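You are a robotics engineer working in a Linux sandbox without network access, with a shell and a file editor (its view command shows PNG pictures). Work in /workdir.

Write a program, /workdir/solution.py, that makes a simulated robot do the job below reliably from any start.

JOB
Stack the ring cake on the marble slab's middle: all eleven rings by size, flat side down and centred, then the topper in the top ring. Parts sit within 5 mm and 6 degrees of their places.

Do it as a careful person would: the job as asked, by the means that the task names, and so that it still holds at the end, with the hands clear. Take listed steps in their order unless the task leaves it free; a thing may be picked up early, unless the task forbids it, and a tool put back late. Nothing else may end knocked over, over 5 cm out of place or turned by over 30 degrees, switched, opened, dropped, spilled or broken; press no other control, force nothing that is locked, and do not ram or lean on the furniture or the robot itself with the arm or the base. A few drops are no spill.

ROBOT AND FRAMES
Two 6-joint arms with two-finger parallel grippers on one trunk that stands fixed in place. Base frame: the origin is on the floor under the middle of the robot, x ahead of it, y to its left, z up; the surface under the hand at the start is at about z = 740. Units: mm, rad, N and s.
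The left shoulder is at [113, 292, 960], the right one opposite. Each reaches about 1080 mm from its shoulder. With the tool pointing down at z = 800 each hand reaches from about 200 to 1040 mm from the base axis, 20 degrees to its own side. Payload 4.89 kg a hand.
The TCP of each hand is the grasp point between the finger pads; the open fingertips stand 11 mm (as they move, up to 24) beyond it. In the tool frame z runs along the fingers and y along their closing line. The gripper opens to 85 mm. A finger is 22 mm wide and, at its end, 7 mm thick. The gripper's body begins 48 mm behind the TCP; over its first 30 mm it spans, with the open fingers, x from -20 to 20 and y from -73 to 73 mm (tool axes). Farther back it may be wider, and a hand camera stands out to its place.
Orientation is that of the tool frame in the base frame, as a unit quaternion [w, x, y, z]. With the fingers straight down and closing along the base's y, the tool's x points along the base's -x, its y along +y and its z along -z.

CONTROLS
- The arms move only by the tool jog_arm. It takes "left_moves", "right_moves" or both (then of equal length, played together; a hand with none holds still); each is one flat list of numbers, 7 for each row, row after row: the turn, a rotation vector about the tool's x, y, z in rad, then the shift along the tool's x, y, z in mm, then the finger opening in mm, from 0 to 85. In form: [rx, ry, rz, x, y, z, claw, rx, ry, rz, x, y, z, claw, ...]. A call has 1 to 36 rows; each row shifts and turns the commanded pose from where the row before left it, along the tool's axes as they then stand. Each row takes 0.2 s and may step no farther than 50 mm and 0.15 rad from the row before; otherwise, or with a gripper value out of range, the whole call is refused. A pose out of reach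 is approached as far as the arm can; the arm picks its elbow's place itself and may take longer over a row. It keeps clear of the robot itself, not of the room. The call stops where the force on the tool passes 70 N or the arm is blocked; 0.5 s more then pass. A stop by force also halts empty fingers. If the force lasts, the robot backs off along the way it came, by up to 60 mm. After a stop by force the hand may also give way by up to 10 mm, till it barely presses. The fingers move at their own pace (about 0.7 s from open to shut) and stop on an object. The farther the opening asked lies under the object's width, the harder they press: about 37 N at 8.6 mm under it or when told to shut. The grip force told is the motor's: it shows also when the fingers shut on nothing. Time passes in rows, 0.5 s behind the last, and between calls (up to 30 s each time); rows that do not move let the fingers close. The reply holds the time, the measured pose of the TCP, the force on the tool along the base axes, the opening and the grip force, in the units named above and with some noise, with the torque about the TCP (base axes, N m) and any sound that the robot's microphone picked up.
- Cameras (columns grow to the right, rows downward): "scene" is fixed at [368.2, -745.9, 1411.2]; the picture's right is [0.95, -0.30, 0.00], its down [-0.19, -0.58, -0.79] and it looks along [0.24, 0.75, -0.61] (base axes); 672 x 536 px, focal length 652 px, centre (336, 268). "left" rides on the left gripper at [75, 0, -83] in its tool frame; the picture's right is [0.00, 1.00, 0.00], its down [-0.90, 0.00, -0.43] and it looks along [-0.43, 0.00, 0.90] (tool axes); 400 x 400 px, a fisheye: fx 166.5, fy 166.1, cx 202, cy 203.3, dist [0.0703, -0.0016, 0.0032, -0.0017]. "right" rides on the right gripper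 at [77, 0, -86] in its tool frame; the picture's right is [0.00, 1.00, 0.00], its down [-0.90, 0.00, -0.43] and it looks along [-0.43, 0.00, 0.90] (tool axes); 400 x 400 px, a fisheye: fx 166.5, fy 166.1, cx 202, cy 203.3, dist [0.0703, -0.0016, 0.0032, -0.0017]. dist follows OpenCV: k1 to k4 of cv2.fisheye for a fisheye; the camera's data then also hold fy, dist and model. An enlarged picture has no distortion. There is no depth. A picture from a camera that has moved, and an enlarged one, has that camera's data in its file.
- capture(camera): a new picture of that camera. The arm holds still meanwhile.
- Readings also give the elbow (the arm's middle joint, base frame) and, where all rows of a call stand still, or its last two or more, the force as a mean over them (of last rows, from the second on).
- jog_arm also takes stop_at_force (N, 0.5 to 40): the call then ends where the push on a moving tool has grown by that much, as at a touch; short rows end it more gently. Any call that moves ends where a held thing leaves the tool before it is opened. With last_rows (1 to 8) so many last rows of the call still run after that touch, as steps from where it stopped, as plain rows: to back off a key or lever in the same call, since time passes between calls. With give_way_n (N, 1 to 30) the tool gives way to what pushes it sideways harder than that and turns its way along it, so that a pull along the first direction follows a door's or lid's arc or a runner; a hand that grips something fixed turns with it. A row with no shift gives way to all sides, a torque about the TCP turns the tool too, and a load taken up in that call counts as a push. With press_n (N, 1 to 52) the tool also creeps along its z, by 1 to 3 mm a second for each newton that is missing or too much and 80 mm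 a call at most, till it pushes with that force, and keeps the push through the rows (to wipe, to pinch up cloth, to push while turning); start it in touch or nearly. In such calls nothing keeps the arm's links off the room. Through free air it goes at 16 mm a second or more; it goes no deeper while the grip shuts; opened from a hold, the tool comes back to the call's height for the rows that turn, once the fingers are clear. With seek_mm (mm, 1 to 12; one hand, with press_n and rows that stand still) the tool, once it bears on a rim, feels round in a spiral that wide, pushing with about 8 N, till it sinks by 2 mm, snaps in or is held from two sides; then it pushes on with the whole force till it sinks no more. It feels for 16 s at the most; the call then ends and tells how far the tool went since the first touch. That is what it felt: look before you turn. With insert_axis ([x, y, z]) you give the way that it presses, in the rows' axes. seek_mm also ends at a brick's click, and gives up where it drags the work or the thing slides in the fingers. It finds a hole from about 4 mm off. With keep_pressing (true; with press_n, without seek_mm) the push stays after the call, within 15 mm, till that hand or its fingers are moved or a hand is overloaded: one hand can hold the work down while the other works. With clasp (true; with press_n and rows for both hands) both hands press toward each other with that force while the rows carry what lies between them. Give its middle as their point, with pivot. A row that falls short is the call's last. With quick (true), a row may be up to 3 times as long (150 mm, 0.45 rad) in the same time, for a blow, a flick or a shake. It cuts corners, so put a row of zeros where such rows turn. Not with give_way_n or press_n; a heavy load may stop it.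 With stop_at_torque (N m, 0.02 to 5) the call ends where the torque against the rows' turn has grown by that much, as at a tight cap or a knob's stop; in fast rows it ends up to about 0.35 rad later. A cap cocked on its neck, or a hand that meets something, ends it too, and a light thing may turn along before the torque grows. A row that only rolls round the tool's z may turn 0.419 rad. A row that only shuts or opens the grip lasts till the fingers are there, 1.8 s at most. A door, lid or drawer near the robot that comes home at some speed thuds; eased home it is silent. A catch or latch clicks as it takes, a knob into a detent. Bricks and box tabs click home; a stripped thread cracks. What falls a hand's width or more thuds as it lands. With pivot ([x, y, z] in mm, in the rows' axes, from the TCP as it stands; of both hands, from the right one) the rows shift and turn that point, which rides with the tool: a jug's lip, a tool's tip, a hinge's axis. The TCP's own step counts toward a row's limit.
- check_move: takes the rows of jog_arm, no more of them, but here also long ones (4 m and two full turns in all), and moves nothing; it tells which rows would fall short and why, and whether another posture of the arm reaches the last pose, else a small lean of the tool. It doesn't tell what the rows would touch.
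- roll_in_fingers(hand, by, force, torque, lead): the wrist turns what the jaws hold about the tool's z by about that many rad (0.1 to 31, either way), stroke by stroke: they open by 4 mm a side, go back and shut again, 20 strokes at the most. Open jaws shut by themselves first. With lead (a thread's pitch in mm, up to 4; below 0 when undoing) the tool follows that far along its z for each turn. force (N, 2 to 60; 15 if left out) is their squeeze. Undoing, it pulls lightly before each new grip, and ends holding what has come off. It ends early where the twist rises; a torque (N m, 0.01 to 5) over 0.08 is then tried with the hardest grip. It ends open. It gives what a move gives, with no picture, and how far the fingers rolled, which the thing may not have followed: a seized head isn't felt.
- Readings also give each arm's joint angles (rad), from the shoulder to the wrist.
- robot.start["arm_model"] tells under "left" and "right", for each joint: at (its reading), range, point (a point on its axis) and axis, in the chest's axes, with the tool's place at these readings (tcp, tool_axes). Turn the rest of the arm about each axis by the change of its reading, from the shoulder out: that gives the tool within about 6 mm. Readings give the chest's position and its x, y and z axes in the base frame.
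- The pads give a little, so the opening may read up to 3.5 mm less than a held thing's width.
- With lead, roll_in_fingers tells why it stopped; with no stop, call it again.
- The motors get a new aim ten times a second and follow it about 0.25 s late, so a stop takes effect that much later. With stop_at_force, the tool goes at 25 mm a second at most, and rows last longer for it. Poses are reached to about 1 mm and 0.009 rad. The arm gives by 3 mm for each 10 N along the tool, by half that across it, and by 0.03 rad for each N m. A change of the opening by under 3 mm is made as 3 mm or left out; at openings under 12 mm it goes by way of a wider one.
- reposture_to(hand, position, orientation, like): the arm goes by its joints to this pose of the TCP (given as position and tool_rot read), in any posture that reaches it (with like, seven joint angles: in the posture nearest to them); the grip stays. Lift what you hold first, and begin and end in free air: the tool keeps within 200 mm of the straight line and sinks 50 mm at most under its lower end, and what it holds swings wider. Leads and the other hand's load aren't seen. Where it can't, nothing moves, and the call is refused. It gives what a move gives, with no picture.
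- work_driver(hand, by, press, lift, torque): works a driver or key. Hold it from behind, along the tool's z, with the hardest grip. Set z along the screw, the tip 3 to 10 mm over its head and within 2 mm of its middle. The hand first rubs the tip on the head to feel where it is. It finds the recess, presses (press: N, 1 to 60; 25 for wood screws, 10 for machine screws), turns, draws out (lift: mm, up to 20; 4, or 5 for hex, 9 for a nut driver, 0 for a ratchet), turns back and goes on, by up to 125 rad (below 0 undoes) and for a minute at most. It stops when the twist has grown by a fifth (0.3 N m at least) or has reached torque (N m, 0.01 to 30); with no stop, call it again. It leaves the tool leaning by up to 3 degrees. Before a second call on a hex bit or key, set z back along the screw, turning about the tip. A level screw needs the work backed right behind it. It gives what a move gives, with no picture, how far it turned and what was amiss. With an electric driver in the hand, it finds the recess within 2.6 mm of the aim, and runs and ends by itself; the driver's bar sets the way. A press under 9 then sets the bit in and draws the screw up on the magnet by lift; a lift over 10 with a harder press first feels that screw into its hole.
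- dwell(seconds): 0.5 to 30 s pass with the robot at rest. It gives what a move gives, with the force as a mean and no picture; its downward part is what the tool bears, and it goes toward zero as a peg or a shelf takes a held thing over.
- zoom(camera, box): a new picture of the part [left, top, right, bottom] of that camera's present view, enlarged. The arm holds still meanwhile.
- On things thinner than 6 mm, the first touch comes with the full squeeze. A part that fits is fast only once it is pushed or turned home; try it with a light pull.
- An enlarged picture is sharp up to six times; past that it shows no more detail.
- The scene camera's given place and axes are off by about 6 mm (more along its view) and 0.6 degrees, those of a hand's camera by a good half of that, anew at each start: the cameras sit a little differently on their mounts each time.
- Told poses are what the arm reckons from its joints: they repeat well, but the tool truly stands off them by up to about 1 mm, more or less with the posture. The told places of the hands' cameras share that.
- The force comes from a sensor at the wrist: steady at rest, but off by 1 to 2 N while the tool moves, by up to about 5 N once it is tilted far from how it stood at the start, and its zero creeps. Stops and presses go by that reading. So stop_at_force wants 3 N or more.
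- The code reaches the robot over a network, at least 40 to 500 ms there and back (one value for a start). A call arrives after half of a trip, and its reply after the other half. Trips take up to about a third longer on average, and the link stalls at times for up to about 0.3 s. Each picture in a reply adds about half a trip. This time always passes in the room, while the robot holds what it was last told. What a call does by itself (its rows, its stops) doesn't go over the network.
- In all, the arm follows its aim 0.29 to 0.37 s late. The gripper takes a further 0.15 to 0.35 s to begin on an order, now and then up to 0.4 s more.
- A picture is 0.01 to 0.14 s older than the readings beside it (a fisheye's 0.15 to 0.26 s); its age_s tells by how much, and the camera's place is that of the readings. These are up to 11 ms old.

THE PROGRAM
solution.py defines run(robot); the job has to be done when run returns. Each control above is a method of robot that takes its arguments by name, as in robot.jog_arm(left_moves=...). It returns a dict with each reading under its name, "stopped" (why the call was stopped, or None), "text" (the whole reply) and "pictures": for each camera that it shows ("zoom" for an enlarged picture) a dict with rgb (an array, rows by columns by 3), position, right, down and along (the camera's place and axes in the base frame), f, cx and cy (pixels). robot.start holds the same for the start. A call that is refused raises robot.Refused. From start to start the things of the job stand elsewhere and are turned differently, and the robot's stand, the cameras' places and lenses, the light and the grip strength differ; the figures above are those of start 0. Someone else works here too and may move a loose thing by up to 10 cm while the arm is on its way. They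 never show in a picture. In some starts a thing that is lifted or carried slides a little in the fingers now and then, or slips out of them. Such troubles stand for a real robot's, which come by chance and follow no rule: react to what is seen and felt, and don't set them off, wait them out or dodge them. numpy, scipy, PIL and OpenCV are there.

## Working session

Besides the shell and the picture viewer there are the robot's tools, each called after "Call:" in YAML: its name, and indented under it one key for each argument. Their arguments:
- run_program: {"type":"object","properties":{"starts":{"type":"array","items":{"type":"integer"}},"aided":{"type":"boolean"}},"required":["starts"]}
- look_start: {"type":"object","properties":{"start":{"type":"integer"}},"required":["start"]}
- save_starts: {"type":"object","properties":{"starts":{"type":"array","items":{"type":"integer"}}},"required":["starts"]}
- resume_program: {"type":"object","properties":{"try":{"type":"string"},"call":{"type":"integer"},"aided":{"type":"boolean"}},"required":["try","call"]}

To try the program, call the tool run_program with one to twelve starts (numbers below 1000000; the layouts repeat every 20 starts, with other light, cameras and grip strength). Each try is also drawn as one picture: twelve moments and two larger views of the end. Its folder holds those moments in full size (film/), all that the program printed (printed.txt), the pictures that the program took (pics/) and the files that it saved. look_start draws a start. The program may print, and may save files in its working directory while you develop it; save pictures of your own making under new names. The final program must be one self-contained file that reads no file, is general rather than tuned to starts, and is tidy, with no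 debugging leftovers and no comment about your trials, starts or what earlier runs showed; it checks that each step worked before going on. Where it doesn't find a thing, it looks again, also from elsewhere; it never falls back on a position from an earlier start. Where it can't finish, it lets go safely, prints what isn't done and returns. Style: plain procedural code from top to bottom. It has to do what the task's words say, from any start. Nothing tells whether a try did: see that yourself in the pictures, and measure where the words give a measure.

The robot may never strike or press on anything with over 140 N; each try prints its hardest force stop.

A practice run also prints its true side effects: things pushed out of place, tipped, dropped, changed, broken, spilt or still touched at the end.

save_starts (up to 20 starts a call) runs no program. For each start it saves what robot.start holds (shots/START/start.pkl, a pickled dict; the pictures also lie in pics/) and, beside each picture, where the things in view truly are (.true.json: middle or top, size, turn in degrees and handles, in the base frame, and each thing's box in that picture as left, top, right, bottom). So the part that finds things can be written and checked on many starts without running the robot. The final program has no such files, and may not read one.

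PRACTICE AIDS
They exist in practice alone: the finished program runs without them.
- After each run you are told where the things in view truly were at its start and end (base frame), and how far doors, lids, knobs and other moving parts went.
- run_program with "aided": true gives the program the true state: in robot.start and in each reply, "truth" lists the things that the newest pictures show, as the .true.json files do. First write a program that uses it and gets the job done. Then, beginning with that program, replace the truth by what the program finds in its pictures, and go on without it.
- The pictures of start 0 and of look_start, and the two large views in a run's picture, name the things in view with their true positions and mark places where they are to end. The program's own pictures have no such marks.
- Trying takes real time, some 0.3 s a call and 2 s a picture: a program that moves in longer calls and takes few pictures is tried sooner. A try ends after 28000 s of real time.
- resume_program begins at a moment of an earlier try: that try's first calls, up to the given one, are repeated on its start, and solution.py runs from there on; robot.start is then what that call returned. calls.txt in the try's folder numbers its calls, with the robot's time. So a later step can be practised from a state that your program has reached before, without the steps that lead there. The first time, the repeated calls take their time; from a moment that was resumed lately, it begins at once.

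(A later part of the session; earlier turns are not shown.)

Call:
run_program:
  starts: [310,311,312,313,314,315,316,317,318,319]
  aided: false

```text
start 310: the program ran to its end; ended at 983 s after 478 calls; force stops 0; side effects: none; picture: runs/117_start310/film.png
truly, at the start (base frame, mm): marble cake slab middle [733.0, 70.0, 749.0], turned -93.0 degrees; cake ring middle [837.0, 442.0, 752.0], turned 92.0 degrees; cake ring middle [848.0, -271.0, 752.0], turned 130.0 degrees; cake ring middle [719.0, 307.0, 752.0], turned 172.0 degrees; cake ring middle [718.0, -131.0, 752.0], turned -150.0 degrees; cake ring middle [864.0, -121.0, 752.0], turned -110.0 degrees; cake ring middle [883.0, 279.0, 752.0], turned 27.0 degrees; cake ring middle [713.0, -305.0, 752.0], turned -30.0 degrees; cake ring middle [690.0, 466.0, 752.0], turned 12.0 degrees; cake ring middle [837.0, 442.0, 752.0], turned 52.0 degrees; cake ring middle [848.0, -271.0, 752.0], turned 90.0 degrees; cake ring middle [719.0, 307.0, 752.0], turned 132.0 degrees; chocolate topper middle [663.0, -221.0, 765.0], turned 90.0 degrees; grey baking sheet middle [782.0, 379.0, 744.0], turned -88.0 degrees; black baking sheet middle [788.0, -205.0, 744.0], turned -90.0 degrees
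truly, at the end (base frame, mm): marble cake slab middle [733.0, 70.0, 749.0], turned -93.0 degrees; cake ring middle [735.0, 70.0, 766.0], turned 92.0 degrees; cake ring middle [733.0, 71.0, 782.0], turned 129.0 degrees; cake ring middle [733.0, 69.0, 798.0], turned 172.0 degrees; cake ring middle [732.0, 69.0, 814.0], turned -150.0 degrees; cake ring middle [731.0, 70.0, 830.0], turned -110.0 degrees; cake ring middle [734.0, 69.0, 846.0], turned 27.0 degrees; cake ring middle [732.0, 70.0, 862.0], turned -34.0 degrees; cake ring middle [735.0, 70.0, 878.0], turned 12.0 degrees; cake ring middle [734.0, 70.0, 894.0], turned 53.0 degrees; cake ring middle [732.0, 69.0, 910.0], turned 89.0 degrees; cake ring middle [733.0, 70.0, 926.0], turned 129.0 degrees; chocolate topper middle [734.0, 70.0, 943.0], turned 90.0 degrees; grey baking sheet middle [782.0, 379.0, 744.0], turned -88.0 degrees
The cake is stacked.

start 311: the program ran to its end; ended at 846 s after 398 calls; force stops 0; side effects: none; picture: runs/117_start311/film.png
truly, at the start (base frame, mm): marble cake slab middle [607.0, -71.0, 749.0], turned -176.0 degrees; cake ring middle [796.0, 275.0, 752.0], turned 90.0 degrees; cake ring middle [797.0, -414.0, 752.0], turned 131.0 degrees; cake ring middle [672.0, 145.0, 752.0], turned 170.0 degrees; cake ring middle [665.0, -276.0, 752.0], turned -149.0 degrees; cake ring middle [811.0, -264.0, 752.0], turned -109.0 degrees; cake ring middle [820.0, 125.0, 752.0], turned -70.0 degrees; cake ring middle [663.0, -450.0, 752.0], turned -29.0 degrees; cake ring middle [650.0, 305.0, 752.0], turned 10.0 degrees; cake ring middle [796.0, 275.0, 752.0], turned 50.0 degrees; cake ring middle [797.0, -414.0, 752.0], turned 91.0 degrees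; cake ring middle [672.0, 145.0, 752.0], turned 130.0 degrees; chocolate topper middle [611.0, -367.0, 765.0], turned 91.0 degrees; black baking sheet middle [736.0, -349.0, 744.0], turned -89.0 degrees; grey baking sheet middle [738.0, 215.0, 744.0], turned -90.0 degrees; ring cake leaflet middle [1028.0, -90.0, 873.0], turned -88.0 degrees
truly, at the end (base frame, mm): marble cake slab middle [607.0, -71.0, 749.0], turned -176.0 degrees; cake ring middle [606.0, -72.0, 766.0], turned 89.0 degrees; cake ring middle [606.0, -71.0, 782.0], turned 131.0 degrees; cake ring middle [605.0, -72.0, 798.0], turned 170.0 degrees; cake ring middle [608.0, -71.0, 814.0], turned -150.0 degrees; cake ring middle [607.0, -71.0, 830.0], turned -110.0 degrees; cake ring middle [606.0, -72.0, 846.0], turned -69.0 degrees; cake ring middle [607.0, -70.0, 862.0], turned -29.0 degrees; cake ring middle [607.0, -72.0, 878.0], turned 10.0 degrees; cake ring middle [607.0, -71.0, 894.0], turned 50.0 degrees; cake ring middle [606.0, -70.0, 910.0], turned 91.0 degrees; cake ring middle [605.0, -71.0, 926.0], turned 129.0 degrees; chocolate topper middle [605.0, -71.0, 943.0], turned 92.0 degrees; grey baking sheet middle [738.0, 215.0, 744.0], turned -90.0 degrees; black baking sheet middle [736.0, -349.0, 744.0], turned -89.0 degrees
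The cake is stacked.

start 312: the program ran to its end; ended at 796 s after 405 calls; force stops 0; side effects: none; picture: runs/117_start312/film.png
truly, at the start (base frame, mm): marble cake slab middle [657.0, 42.0, 749.0], turned -93.0 degrees; cake ring middle [787.0, 389.0, 752.0], turned 94.0 degrees; cake ring middle [787.0, -328.0, 752.0], turned 125.0 degrees; cake ring middle [672.0, 252.0, 752.0], turned 174.0 degrees; cake ring middle [669.0, -177.0, 752.0], turned -155.0 degrees; cake ring middle [815.0, -180.0, 752.0], turned -115.0 degrees; cake ring middle [821.0, 241.0, 752.0], turned -66.0 degrees; cake ring middle [649.0, -350.0, 752.0], turned -35.0 degrees; cake ring middle [638.0, 419.0, 752.0], turned -159.0 degrees; cake ring middle [787.0, 389.0, 752.0], turned 54.0 degrees; cake ring middle [787.0, -328.0, 752.0], turned 85.0 degrees; cake ring middle [672.0, 252.0, 752.0], turned 134.0 degrees; chocolate topper middle [607.0, -262.0, 765.0], turned 85.0 degrees; black baking sheet middle [732.0, -257.0, 744.0], turned -95.0 degrees; grey baking sheet middle [733.0, 326.0, 744.0], turned -86.0 degrees
truly, at the end (base frame, mm): marble cake slab middle [657.0, 42.0, 749.0], turned -93.0 degrees; cake ring middle [656.0, 43.0, 766.0], turned 94.0 degrees; cake ring middle [657.0, 41.0, 782.0], turned 126.0 degrees; cake ring middle [656.0, 42.0, 798.0], turned 175.0 degrees; cake ring middle [657.0, 41.0, 814.0], turned -155.0 degrees; cake ring middle [657.0, 40.0, 830.0], turned -116.0 degrees; cake ring middle [657.0, 43.0, 846.0], turned -66.0 degrees; cake ring middle [658.0, 41.0, 862.0], turned -35.0 degrees; cake ring middle [657.0, 43.0, 878.0], turned -159.0 degrees; cake ring middle [656.0, 43.0, 894.0], turned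 53.0 degrees; cake ring middle [656.0, 41.0, 910.0], turned 86.0 degrees; cake ring middle [658.0, 42.0, 926.0], turned 134.0 degrees; chocolate topper middle [658.0, 42.0, 943.0], turned 84.0 degrees; grey baking sheet middle [733.0, 326.0, 744.0], turned -86.0 degrees; black baking sheet middle [732.0, -257.0, 744.0], turned -95.0 degrees
The cake is stacked.

start 313: the program ran to its end; ended at 753 s after 401 calls; force stops 0; side effects: none; picture: runs/117_start313/film.png
truly, at the start (base frame, mm): marble cake slab middle [606.0, -6.0, 749.0], turned -88.0 degrees; cake ring middle [695.0, 326.0, 752.0], turned 88.0 degrees; cake ring middle [698.0, -371.0, 752.0], turned 130.0 degrees; cake ring middle [567.0, 199.0, 752.0], turned 168.0 degrees; cake ring middle [568.0, -231.0, 752.0], turned -150.0 degrees; cake ring middle [714.0, -221.0, 752.0], turned -110.0 degrees; cake ring middle [715.0, 175.0, 752.0], turned -72.0 degrees; cake ring middle [563.0, -405.0, 752.0], turned -30.0 degrees; cake ring middle [550.0, 360.0, 752.0], turned 8.0 degrees; cake ring middle [695.0, 326.0, 752.0], turned 48.0 degrees; cake ring middle [698.0, -371.0, 752.0], turned 90.0 degrees; cake ring middle [567.0, 199.0, 752.0], turned 128.0 degrees; chocolate topper middle [513.0, -321.0, 765.0], turned 90.0 degrees; black baking sheet middle [638.0, -305.0, 744.0], turned -90.0 degrees; grey baking sheet middle [635.0, 267.0, 744.0], turned -92.0 degrees; ring cake leaflet middle [914.0, -26.0, 873.0], turned -90.0 degrees
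truly, at the end (base frame, mm): marble cake slab middle [606.0, -6.0, 749.0], turned -88.0 degrees; cake ring middle [605.0, -5.0, 766.0], turned 89.0 degrees; cake ring middle [604.0, -7.0, 782.0], turned 129.0 degrees; cake ring middle [607.0, -7.0, 798.0], turned 168.0 degrees; cake ring middle [605.0, -6.0, 814.0], turned -149.0 degrees; cake ring middle [605.0, -7.0, 830.0], turned -111.0 degrees; cake ring middle [607.0, -6.0, 846.0], turned -71.0 degrees; cake ring middle [606.0, -7.0, 862.0], turned -30.0 degrees; cake ring middle [605.0, -7.0, 878.0], turned 8.0 degrees; cake ring middle [606.0, -7.0, 894.0], turned 47.0 degrees; cake ring middle [607.0, -7.0, 910.0], turned 90.0 degrees; cake ring middle [607.0, -6.0, 926.0], turned 128.0 degrees; chocolate topper middle [606.0, -6.0, 943.0], turned 91.0 degrees; grey baking sheet middle [635.0, 267.0, 744.0], turned -92.0 degrees; black baking sheet middle [638.0, -305.0, 744.0], turned -90.0 degrees
The cake is stacked.

start 314: the program ran to its end; ended at 878 s after 433 calls; force stops 0; side effects: none; picture: runs/117_start314/film.png
truly, at the start (base frame, mm): marble cake slab middle [575.0, -65.0, 749.0], turned -83.0 degrees; cake ring middle [698.0, 272.0, 752.0], turned 89.0 degrees; cake ring middle [698.0, -421.0, 752.0], turned 130.0 degrees; cake ring middle [572.0, 143.0, 752.0], turned 169.0 degrees; cake ring middle [568.0, -281.0, 752.0], turned -150.0 degrees; cake ring middle [714.0, -271.0, 752.0], turned -110.0 degrees; cake ring middle [739.0, 118.0, 752.0], turned 97.0 degrees; cake ring middle [563.0, -455.0, 752.0], turned -30.0 degrees; cake ring middle [528.0, 294.0, 752.0], turned -93.0 degrees; cake ring middle [698.0, 272.0, 752.0], turned 49.0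 degrees; cake ring middle [698.0, -421.0, 752.0], turned 90.0 degrees; cake ring middle [572.0, 143.0, 752.0], turned 129.0 degrees; chocolate topper middle [513.0, -371.0, 765.0], turned 90.0 degrees; grey baking sheet middle [639.0, 212.0, 744.0], turned -90.0 degrees; black baking sheet middle [638.0, -355.0, 744.0], turned -90.0 degrees; ring cake leaflet middle [935.0, -90.0, 873.0], turned -90.0 degrees
truly, at the end (base frame, mm): marble cake slab middle [575.0, -65.0, 749.0], turned -83.0 degrees; cake ring middle [575.0, -65.0, 766.0], turned 91.0 degrees; cake ring middle [574.0, -65.0, 782.0], turned 130.0 degrees; cake ring middle [573.0, -66.0, 798.0], turned 170.0 degrees; cake ring middle [576.0, -64.0, 814.0], turned -150.0 degrees; cake ring middle [575.0, -64.0, 830.0], turned -111.0 degrees; cake ring middle [575.0, -66.0, 846.0], turned 98.0 degrees; cake ring middle [575.0, -64.0, 862.0], turned -27.0 degrees; cake ring middle [574.0, -65.0, 878.0], turned -93.0 degrees; cake ring middle [575.0, -65.0, 894.0], turned 49.0 degrees; cake ring middle [577.0, -64.0, 910.0], turned 83.0 degrees; cake ring middle [574.0, -65.0, 926.0], turned 130.0 degrees; chocolate topper middle [574.0, -65.0, 943.0], turned 90.0 degrees; grey baking sheet middle [639.0, 212.0, 744.0], turned -90.0 degrees; black baking sheet middle [638.0, -355.0, 744.0], turned -90.0 degrees
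The cake is stacked.

start 315: the program ran to its end; ended at 973 s after 431 calls; force stops 0; side effects: none; picture: runs/117_start315/film.png
truly, at the start (base frame, mm): marble cake slab middle [745.0, 39.0, 749.0], turned -95.0 degrees; cake ring middle [849.0, 377.0, 752.0], turned 90.0 degrees; cake ring middle [848.0, -321.0, 752.0], turned 130.0 degrees; cake ring middle [725.0, 246.0, 752.0], turned 170.0 degrees; cake ring middle [718.0, -181.0, 752.0], turned -150.0 degrees; cake ring middle [864.0, -171.0, 752.0], turned -110.0 degrees; cake ring middle [873.0, 227.0, 752.0], turned -70.0 degrees; cake ring middle [713.0, -355.0, 752.0], turned -30.0 degrees; cake ring middle [703.0, 406.0, 752.0], turned 10.0 degrees; cake ring middle [849.0, 377.0, 752.0], turned 50.0 degrees; cake ring middle [848.0, -321.0, 752.0], turned 90.0 degrees; cake ring middle [725.0, 246.0, 752.0], turned 130.0 degrees; chocolate topper middle [663.0, -271.0, 765.0], turned 90.0 degrees; grey baking sheet middle [791.0, 317.0, 744.0], turned -90.0 degrees; black baking sheet middle [788.0, -255.0, 744.0], turned -90.0 degrees
truly, at the end (base frame, mm): marble cake slab middle [745.0, 39.0, 749.0], turned -95.0 degrees; cake ring middle [746.0, 39.0, 766.0], turned 90.0 degrees; cake ring middle [747.0, 39.0, 782.0], turned 129.0 degrees; cake ring middle [745.0, 38.0, 798.0], turned 170.0 degrees; cake ring middle [746.0, 40.0, 814.0], turned -149.0 degrees; cake ring middle [748.0, 41.0, 830.0], turned -108.0 degrees; cake ring middle [745.0, 38.0, 846.0], turned -71.0 degrees; cake ring middle [747.0, 40.0, 862.0], turned -31.0 degrees; cake ring middle [746.0, 39.0, 878.0], turned 10.0 degrees; cake ring middle [746.0, 38.0, 894.0], turned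 50.0 degrees; cake ring middle [745.0, 40.0, 910.0], turned 88.0 degrees; cake ring middle [746.0, 38.0, 926.0], turned 130.0 degrees; chocolate topper middle [746.0, 39.0, 943.0], turned 91.0 degrees; grey baking sheet middle [791.0, 317.0, 744.0], turned -90.0 degrees
The cake is stacked.

start 316: the program ran to its end; ended at 1010 s after 480 calls; force stops 0; side effects: none; picture: runs/117_start316/film.png
truly, at the start (base frame, mm): marble cake slab middle [577.0, 41.0, 749.0], turned -91.0 degrees; cake ring middle [696.0, 384.0, 752.0], turned 88.0 degrees; cake ring middle [692.0, -332.0, 752.0], turned 128.0 degrees; cake ring middle [568.0, 258.0, 752.0], turned 168.0 degrees; cake ring middle [568.0, -187.0, 752.0], turned -152.0 degrees; cake ring middle [714.0, -183.0, 752.0], turned -112.0 degrees; cake ring middle [715.0, 233.0, 752.0], turned -72.0 degrees; cake ring middle [556.0, -360.0, 752.0], turned -32.0 degrees; cake ring middle [551.0, 418.0, 752.0], turned 8.0 degrees; cake ring middle [696.0, 384.0, 752.0], turned 48.0 degrees; cake ring middle [692.0, -332.0, 752.0], turned 88.0 degrees; cake ring middle [568.0, 258.0, 752.0], turned 128.0 degrees; chocolate topper middle [509.0, -274.0, 765.0], turned 88.0 degrees; grey baking sheet middle [636.0, 326.0, 744.0], turned -92.0 degrees; black baking sheet middle [635.0, -263.0, 744.0], turned -92.0 degrees; ring cake leaflet middle [918.0, 8.0, 873.0], turned -88.0 degrees
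truly, at the end (base frame, mm): marble cake slab middle [577.0, 41.0, 749.0], turned -91.0 degrees; cake ring middle [577.0, 40.0, 766.0], turned 88.0 degrees; cake ring middle [575.0, 41.0, 782.0], turned 128.0 degrees; cake ring middle [577.0, 40.0, 798.0], turned 168.0 degrees; cake ring middle [577.0, 41.0, 814.0], turned -154.0 degrees; cake ring middle [576.0, 40.0, 830.0], turned -114.0 degrees; cake ring middle [578.0, 40.0, 846.0], turned -71.0 degrees; cake ring middle [577.0, 41.0, 862.0], turned -33.0 degrees; cake ring middle [577.0, 40.0, 878.0], turned 8.0 degrees; cake ring middle [577.0, 40.0, 894.0], turned 48.0 degrees; cake ring middle [577.0, 41.0, 910.0], turned 87.0 degrees; cake ring middle [578.0, 40.0, 926.0], turned 129.0 degrees; chocolate topper middle [579.0, 41.0, 943.0], turned 87.0 degrees; grey baking sheet middle [636.0, 326.0, 744.0], turned -92.0 degrees; black baking sheet middle [635.0, -263.0, 744.0], turned -92.0 degrees
The cake is stacked.

start 317: the program ran to its end; ended at 831 s after 415 calls; force stops 0; side effects: none; picture: runs/117_start317/film.png
truly, at the start (base frame, mm): marble cake slab middle [741.0, -19.0, 749.0], turned -89.0 degrees; cake ring middle [846.0, 318.0, 752.0], turned 87.0 degrees; cake ring middle [848.0, -371.0, 752.0], turned 130.0 degrees; cake ring middle [715.0, 195.0, 752.0], turned 167.0 degrees; cake ring middle [718.0, -231.0, 752.0], turned -150.0 degrees; cake ring middle [864.0, -221.0, 752.0], turned -110.0 degrees; cake ring middle [862.0, 167.0, 752.0], turned -73.0 degrees; cake ring middle [713.0, -405.0, 752.0], turned -30.0 degrees; cake ring middle [702.0, 356.0, 752.0], turned 7.0 degrees; cake ring middle [846.0, 318.0, 752.0], turned 47.0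 degrees; cake ring middle [848.0, -371.0, 752.0], turned 90.0 degrees; cake ring middle [715.0, 195.0, 752.0], turned 127.0 degrees; chocolate topper middle [663.0, -321.0, 765.0], turned 90.0 degrees; black baking sheet middle [788.0, -305.0, 744.0], turned -90.0 degrees; grey baking sheet middle [785.0, 262.0, 744.0], turned -93.0 degrees
truly, at the end (base frame, mm): marble cake slab middle [741.0, -19.0, 749.0], turned -89.0 degrees; cake ring middle [739.0, -19.0, 766.0], turned 87.0 degrees; cake ring middle [741.0, -18.0, 782.0], turned 131.0 degrees; cake ring middle [739.0, -19.0, 798.0], turned 168.0 degrees; cake ring middle [740.0, -19.0, 814.0], turned -149.0 degrees; cake ring middle [742.0, -20.0, 830.0], turned -108.0 degrees; cake ring middle [740.0, -19.0, 846.0], turned -73.0 degrees; cake ring middle [741.0, -20.0, 862.0], turned -30.0 degrees; cake ring middle [740.0, -19.0, 878.0], turned 6.0 degrees; cake ring middle [740.0, -18.0, 894.0], turned 46.0 degrees; cake ring middle [741.0, -20.0, 910.0], turned 89.0 degrees; cake ring middle [741.0, -19.0, 926.0], turned 127.0 degrees; chocolate topper middle [741.0, -19.0, 943.0], turned 89.0 degrees; grey baking sheet middle [785.0, 262.0, 744.0], turned -93.0 degrees
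The cake is stacked.

start 318: the program ran to its end; ended at 730 s after 381 calls; force stops 0; side effects: none; picture: runs/117_start318/film.png
truly, at the start (base frame, mm): marble cake slab middle [622.0, -10.0, 749.0], turned 2.0 degrees; cake ring middle [759.0, 323.0, 752.0], turned 90.0 degrees; cake ring middle [748.0, -371.0, 752.0], turned 130.0 degrees; cake ring middle [635.0, 193.0, 752.0], turned 170.0 degrees; cake ring middle [618.0, -231.0, 752.0], turned -150.0 degrees; cake ring middle [764.0, -221.0, 752.0], turned -110.0 degrees; cake ring middle [783.0, 174.0, 752.0], turned -70.0 degrees; cake ring middle [613.0, -405.0, 752.0], turned -30.0 degrees; cake ring middle [613.0, 353.0, 752.0], turned 10.0 degrees; cake ring middle [759.0, 323.0, 752.0], turned 50.0 degrees; cake ring middle [748.0, -371.0, 752.0], turned 90.0 degrees; cake ring middle [635.0, 193.0, 752.0], turned 130.0 degrees; chocolate topper middle [563.0, -321.0, 765.0], turned 90.0 degrees; grey baking sheet middle [701.0, 263.0, 744.0], turned -90.0 degrees; black baking sheet middle [688.0, -305.0, 744.0], turned -90.0 degrees
truly, at the end (base frame, mm): marble cake slab middle [622.0, -10.0, 749.0], turned 2.0 degrees; cake ring middle [624.0, -10.0, 766.0], turned 89.0 degrees; cake ring middle [620.0, -9.0, 782.0], turned 130.0 degrees; cake ring middle [624.0, -10.0, 798.0], turned 171.0 degrees; cake ring middle [622.0, -10.0, 814.0], turned -151.0 degrees; cake ring middle [622.0, -8.0, 830.0], turned -110.0 degrees; cake ring middle [622.0, -10.0, 846.0], turned -71.0 degrees; cake ring middle [622.0, -10.0, 862.0], turned -31.0 degrees; cake ring middle [623.0, -11.0, 878.0], turned 10.0 degrees; cake ring middle [623.0, -10.0, 894.0],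 turned 49.0 degrees; cake ring middle [622.0, -10.0, 910.0], turned 89.0 degrees; cake ring middle [623.0, -10.0, 926.0], turned 130.0 degrees; chocolate topper middle [623.0, -10.0, 943.0], turned 91.0 degrees; grey baking sheet middle [701.0, 263.0, 744.0], turned -90.0 degrees; black baking sheet middle [688.0, -305.0, 744.0], turned -90.0 degrees
The cake is stacked.

start 319: the program ran to its end; ended at 824 s after 386 calls; force stops 0; side effects: none; picture: runs/117_start319/film.png
truly, at the start (base frame, mm): marble cake slab middle [703.0, 96.0, 749.0], turned -88.0 degrees; cake ring middle [796.0, 425.0, 752.0], turned 90.0 degrees; cake ring middle [765.0, -280.0, 752.0], turned 119.0 degrees; cake ring middle [672.0, 295.0, 752.0], turned 170.0 degrees; cake ring middle [665.0, -117.0, 752.0], turned -161.0 degrees; cake ring middle [810.0, -136.0, 752.0], turned -121.0 degrees; cake ring middle [820.0, 275.0, 752.0], turned -70.0 degrees; cake ring middle [626.0, -287.0, 752.0], turned -41.0 degrees; cake ring middle [650.0, 455.0, 752.0], turned 10.0 degrees; cake ring middle [796.0, 425.0, 752.0], turned 50.0 degrees; cake ring middle [765.0, -280.0, 752.0], turned 79.0 degrees; cake ring middle [672.0, 295.0, 752.0], turned 130.0 degrees; chocolate topper middle [594.0, -195.0, 765.0], turned 79.0 degrees; grey baking sheet middle [738.0, 365.0, 744.0], turned -90.0 degrees; black baking sheet middle [719.0, -204.0, 744.0], turned -101.0 degrees
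truly, at the end (base frame, mm): marble cake slab middle [703.0, 96.0, 749.0], turned -88.0 degrees; cake ring middle [704.0, 96.0, 766.0], turned 90.0 degrees; cake ring middle [705.0, 95.0, 782.0], turned 120.0 degrees; cake ring middle [702.0, 96.0, 798.0], turned 171.0 degrees; cake ring middle [705.0, 95.0, 814.0], turned -161.0 degrees; cake ring middle [705.0, 95.0, 830.0], turned -121.0 degrees; cake ring middle [704.0, 96.0, 846.0], turned -70.0 degrees; cake ring middle [704.0, 94.0, 862.0], turned -40.0 degrees; cake ring middle [704.0, 96.0, 878.0], turned 10.0 degrees; cake ring middle [704.0, 96.0, 894.0], turned 50.0 degrees; cake ring middle [704.0, 95.0, 910.0], turned 79.0 degrees; cake ring middle [705.0, 96.0, 926.0], turned 130.0 degrees; chocolate topper middle [704.0, 96.0, 943.0], turned 81.0 degrees; grey baking sheet middle [738.0, 365.0, 744.0], turned -90.0 degrees; black baking sheet middle [719.0, -204.0, 744.0], turned -101.0 degrees
The cake is stacked.
```

```bash
cd /workdir; ls runs/117_start310 runs/117_start310/film; python3 - <<'P'
from PIL import Image, ImageDraw
import glob
W=Image.new('RGB',(5*400,2*320))
for k in range(10):
    f=sorted(glob.glob(f'/workdir/runs/117_start{310+k}/film/*.png'))[-1]
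    im=Image.open(f).convert('RGB'); w,h=im.size
    im=im.crop((w//2-250,0,w//2+250,400)).resize((400,320),Image.LANCZOS)
    ImageDraw.Draw(im).text((4,4),str(310+k),fill=(255,0,0))
    W.paste(im,((k%5)*400,(k//5)*320))
W.save('/workdir/pics/end117.png')
# last slanted hand view of each try
W=Image.new('RGB',(5*400,2*400))
for k in range(10):
    fs=sorted(glob.glob(f'/workdir/runs/117_start{310+k}/pics/*.png'))
    im=Image.open(fs[-1]).convert('RGB').resize((400,400),Image.LANCZOS)
    ImageDraw.Draw(im).text((4,4),str(310+k),fill=(255,0,0))
    W.paste(im,((k%5)*400,(k//5)*400))
W.save('/workdir/pics/end117b.png')
P
for k in $(seq 310 319); do echo $k $(cat runs/117_start$k/printed.txt); done; cmp solution.py final_v2.py && echo final_v2 in place
```

```text
runs/117_start310:
calls.txt
film
film.png
pics
printed.txt
solution.py

runs/117_start310/film:
00_0s.png
01_45s.png
02_72s.png
03_114s.png
04_168s.png
05_244s.png
06_309s.png
07_429s.png
08_603s.png
09_793s.png
10_885s.png
11_983s.png
310 The cake is stacked.
311 The cake is stacked.
312 The cake is stacked.
313 The cake is stacked.
314 The cake is stacked.
315 The cake is stacked.
316 The cake is stacked.
317 The cake is stacked.
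318 The cake is stacked.
319 The cake is stacked.
final_v2 in place
```

View /workdir/pics/end117.png

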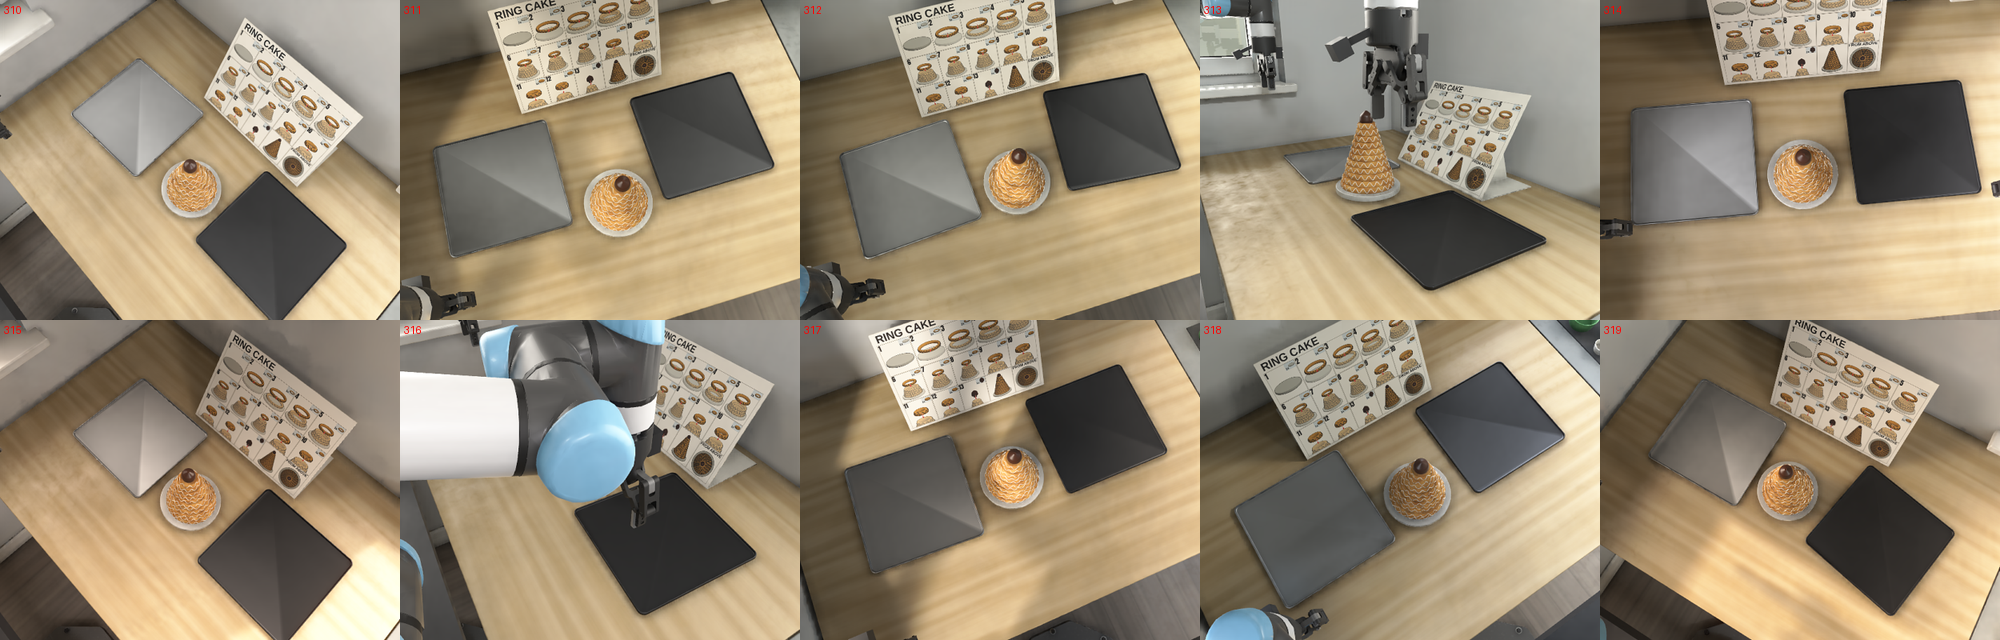

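View /workdir/pics/end117b.png

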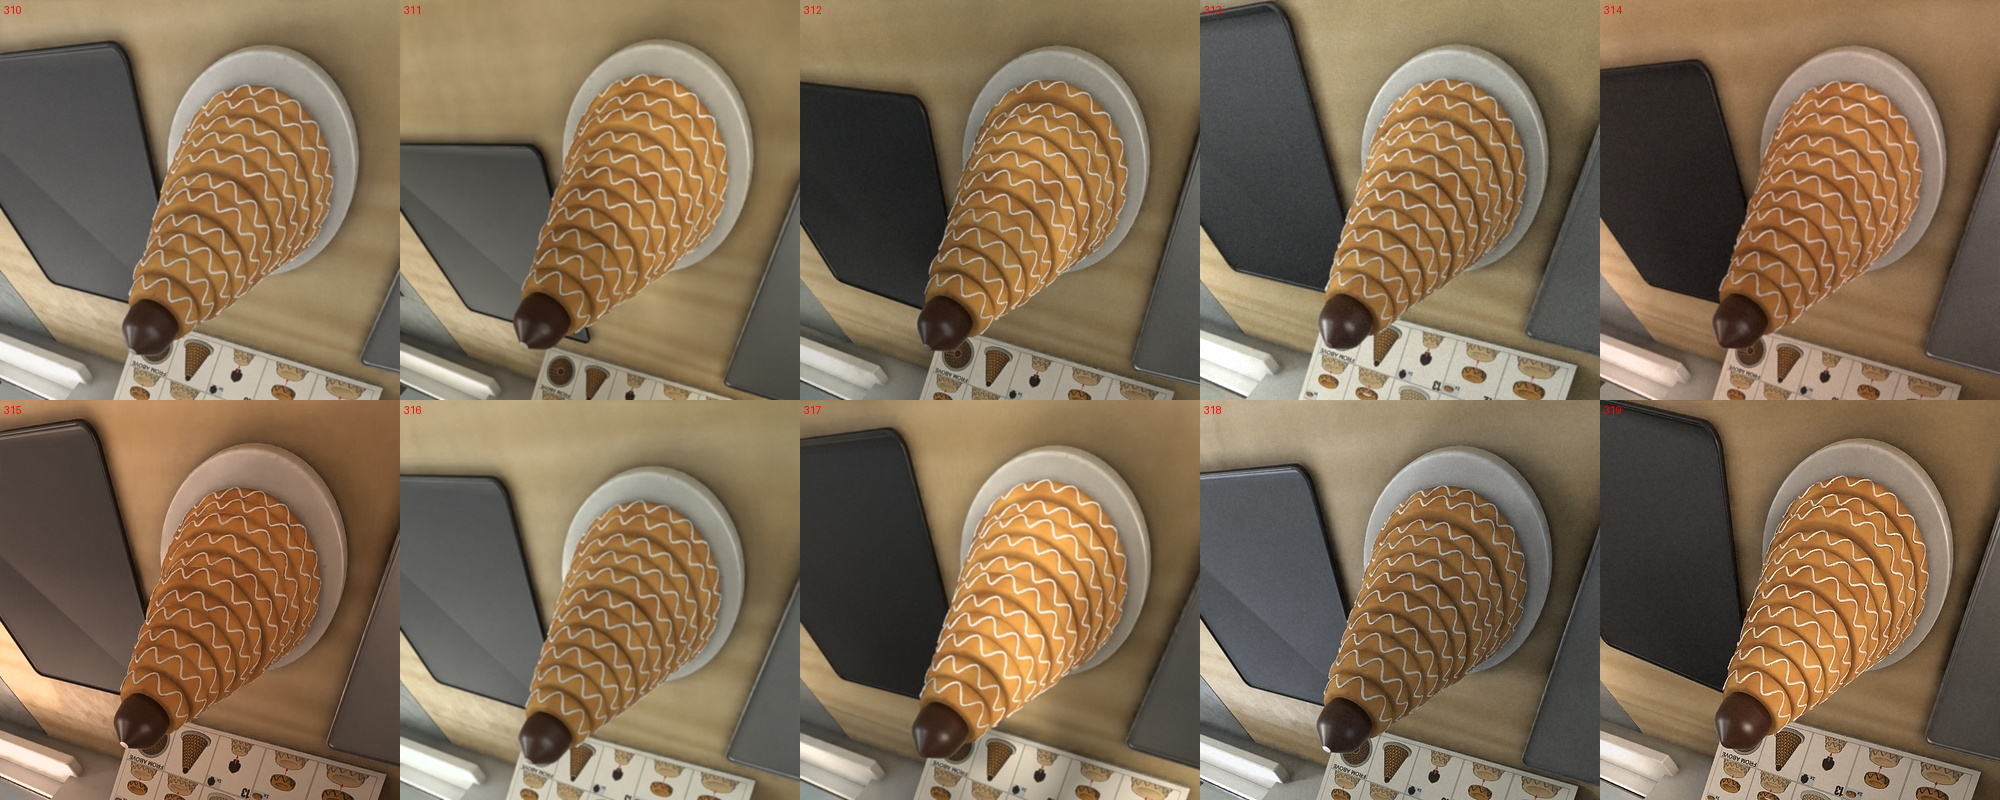

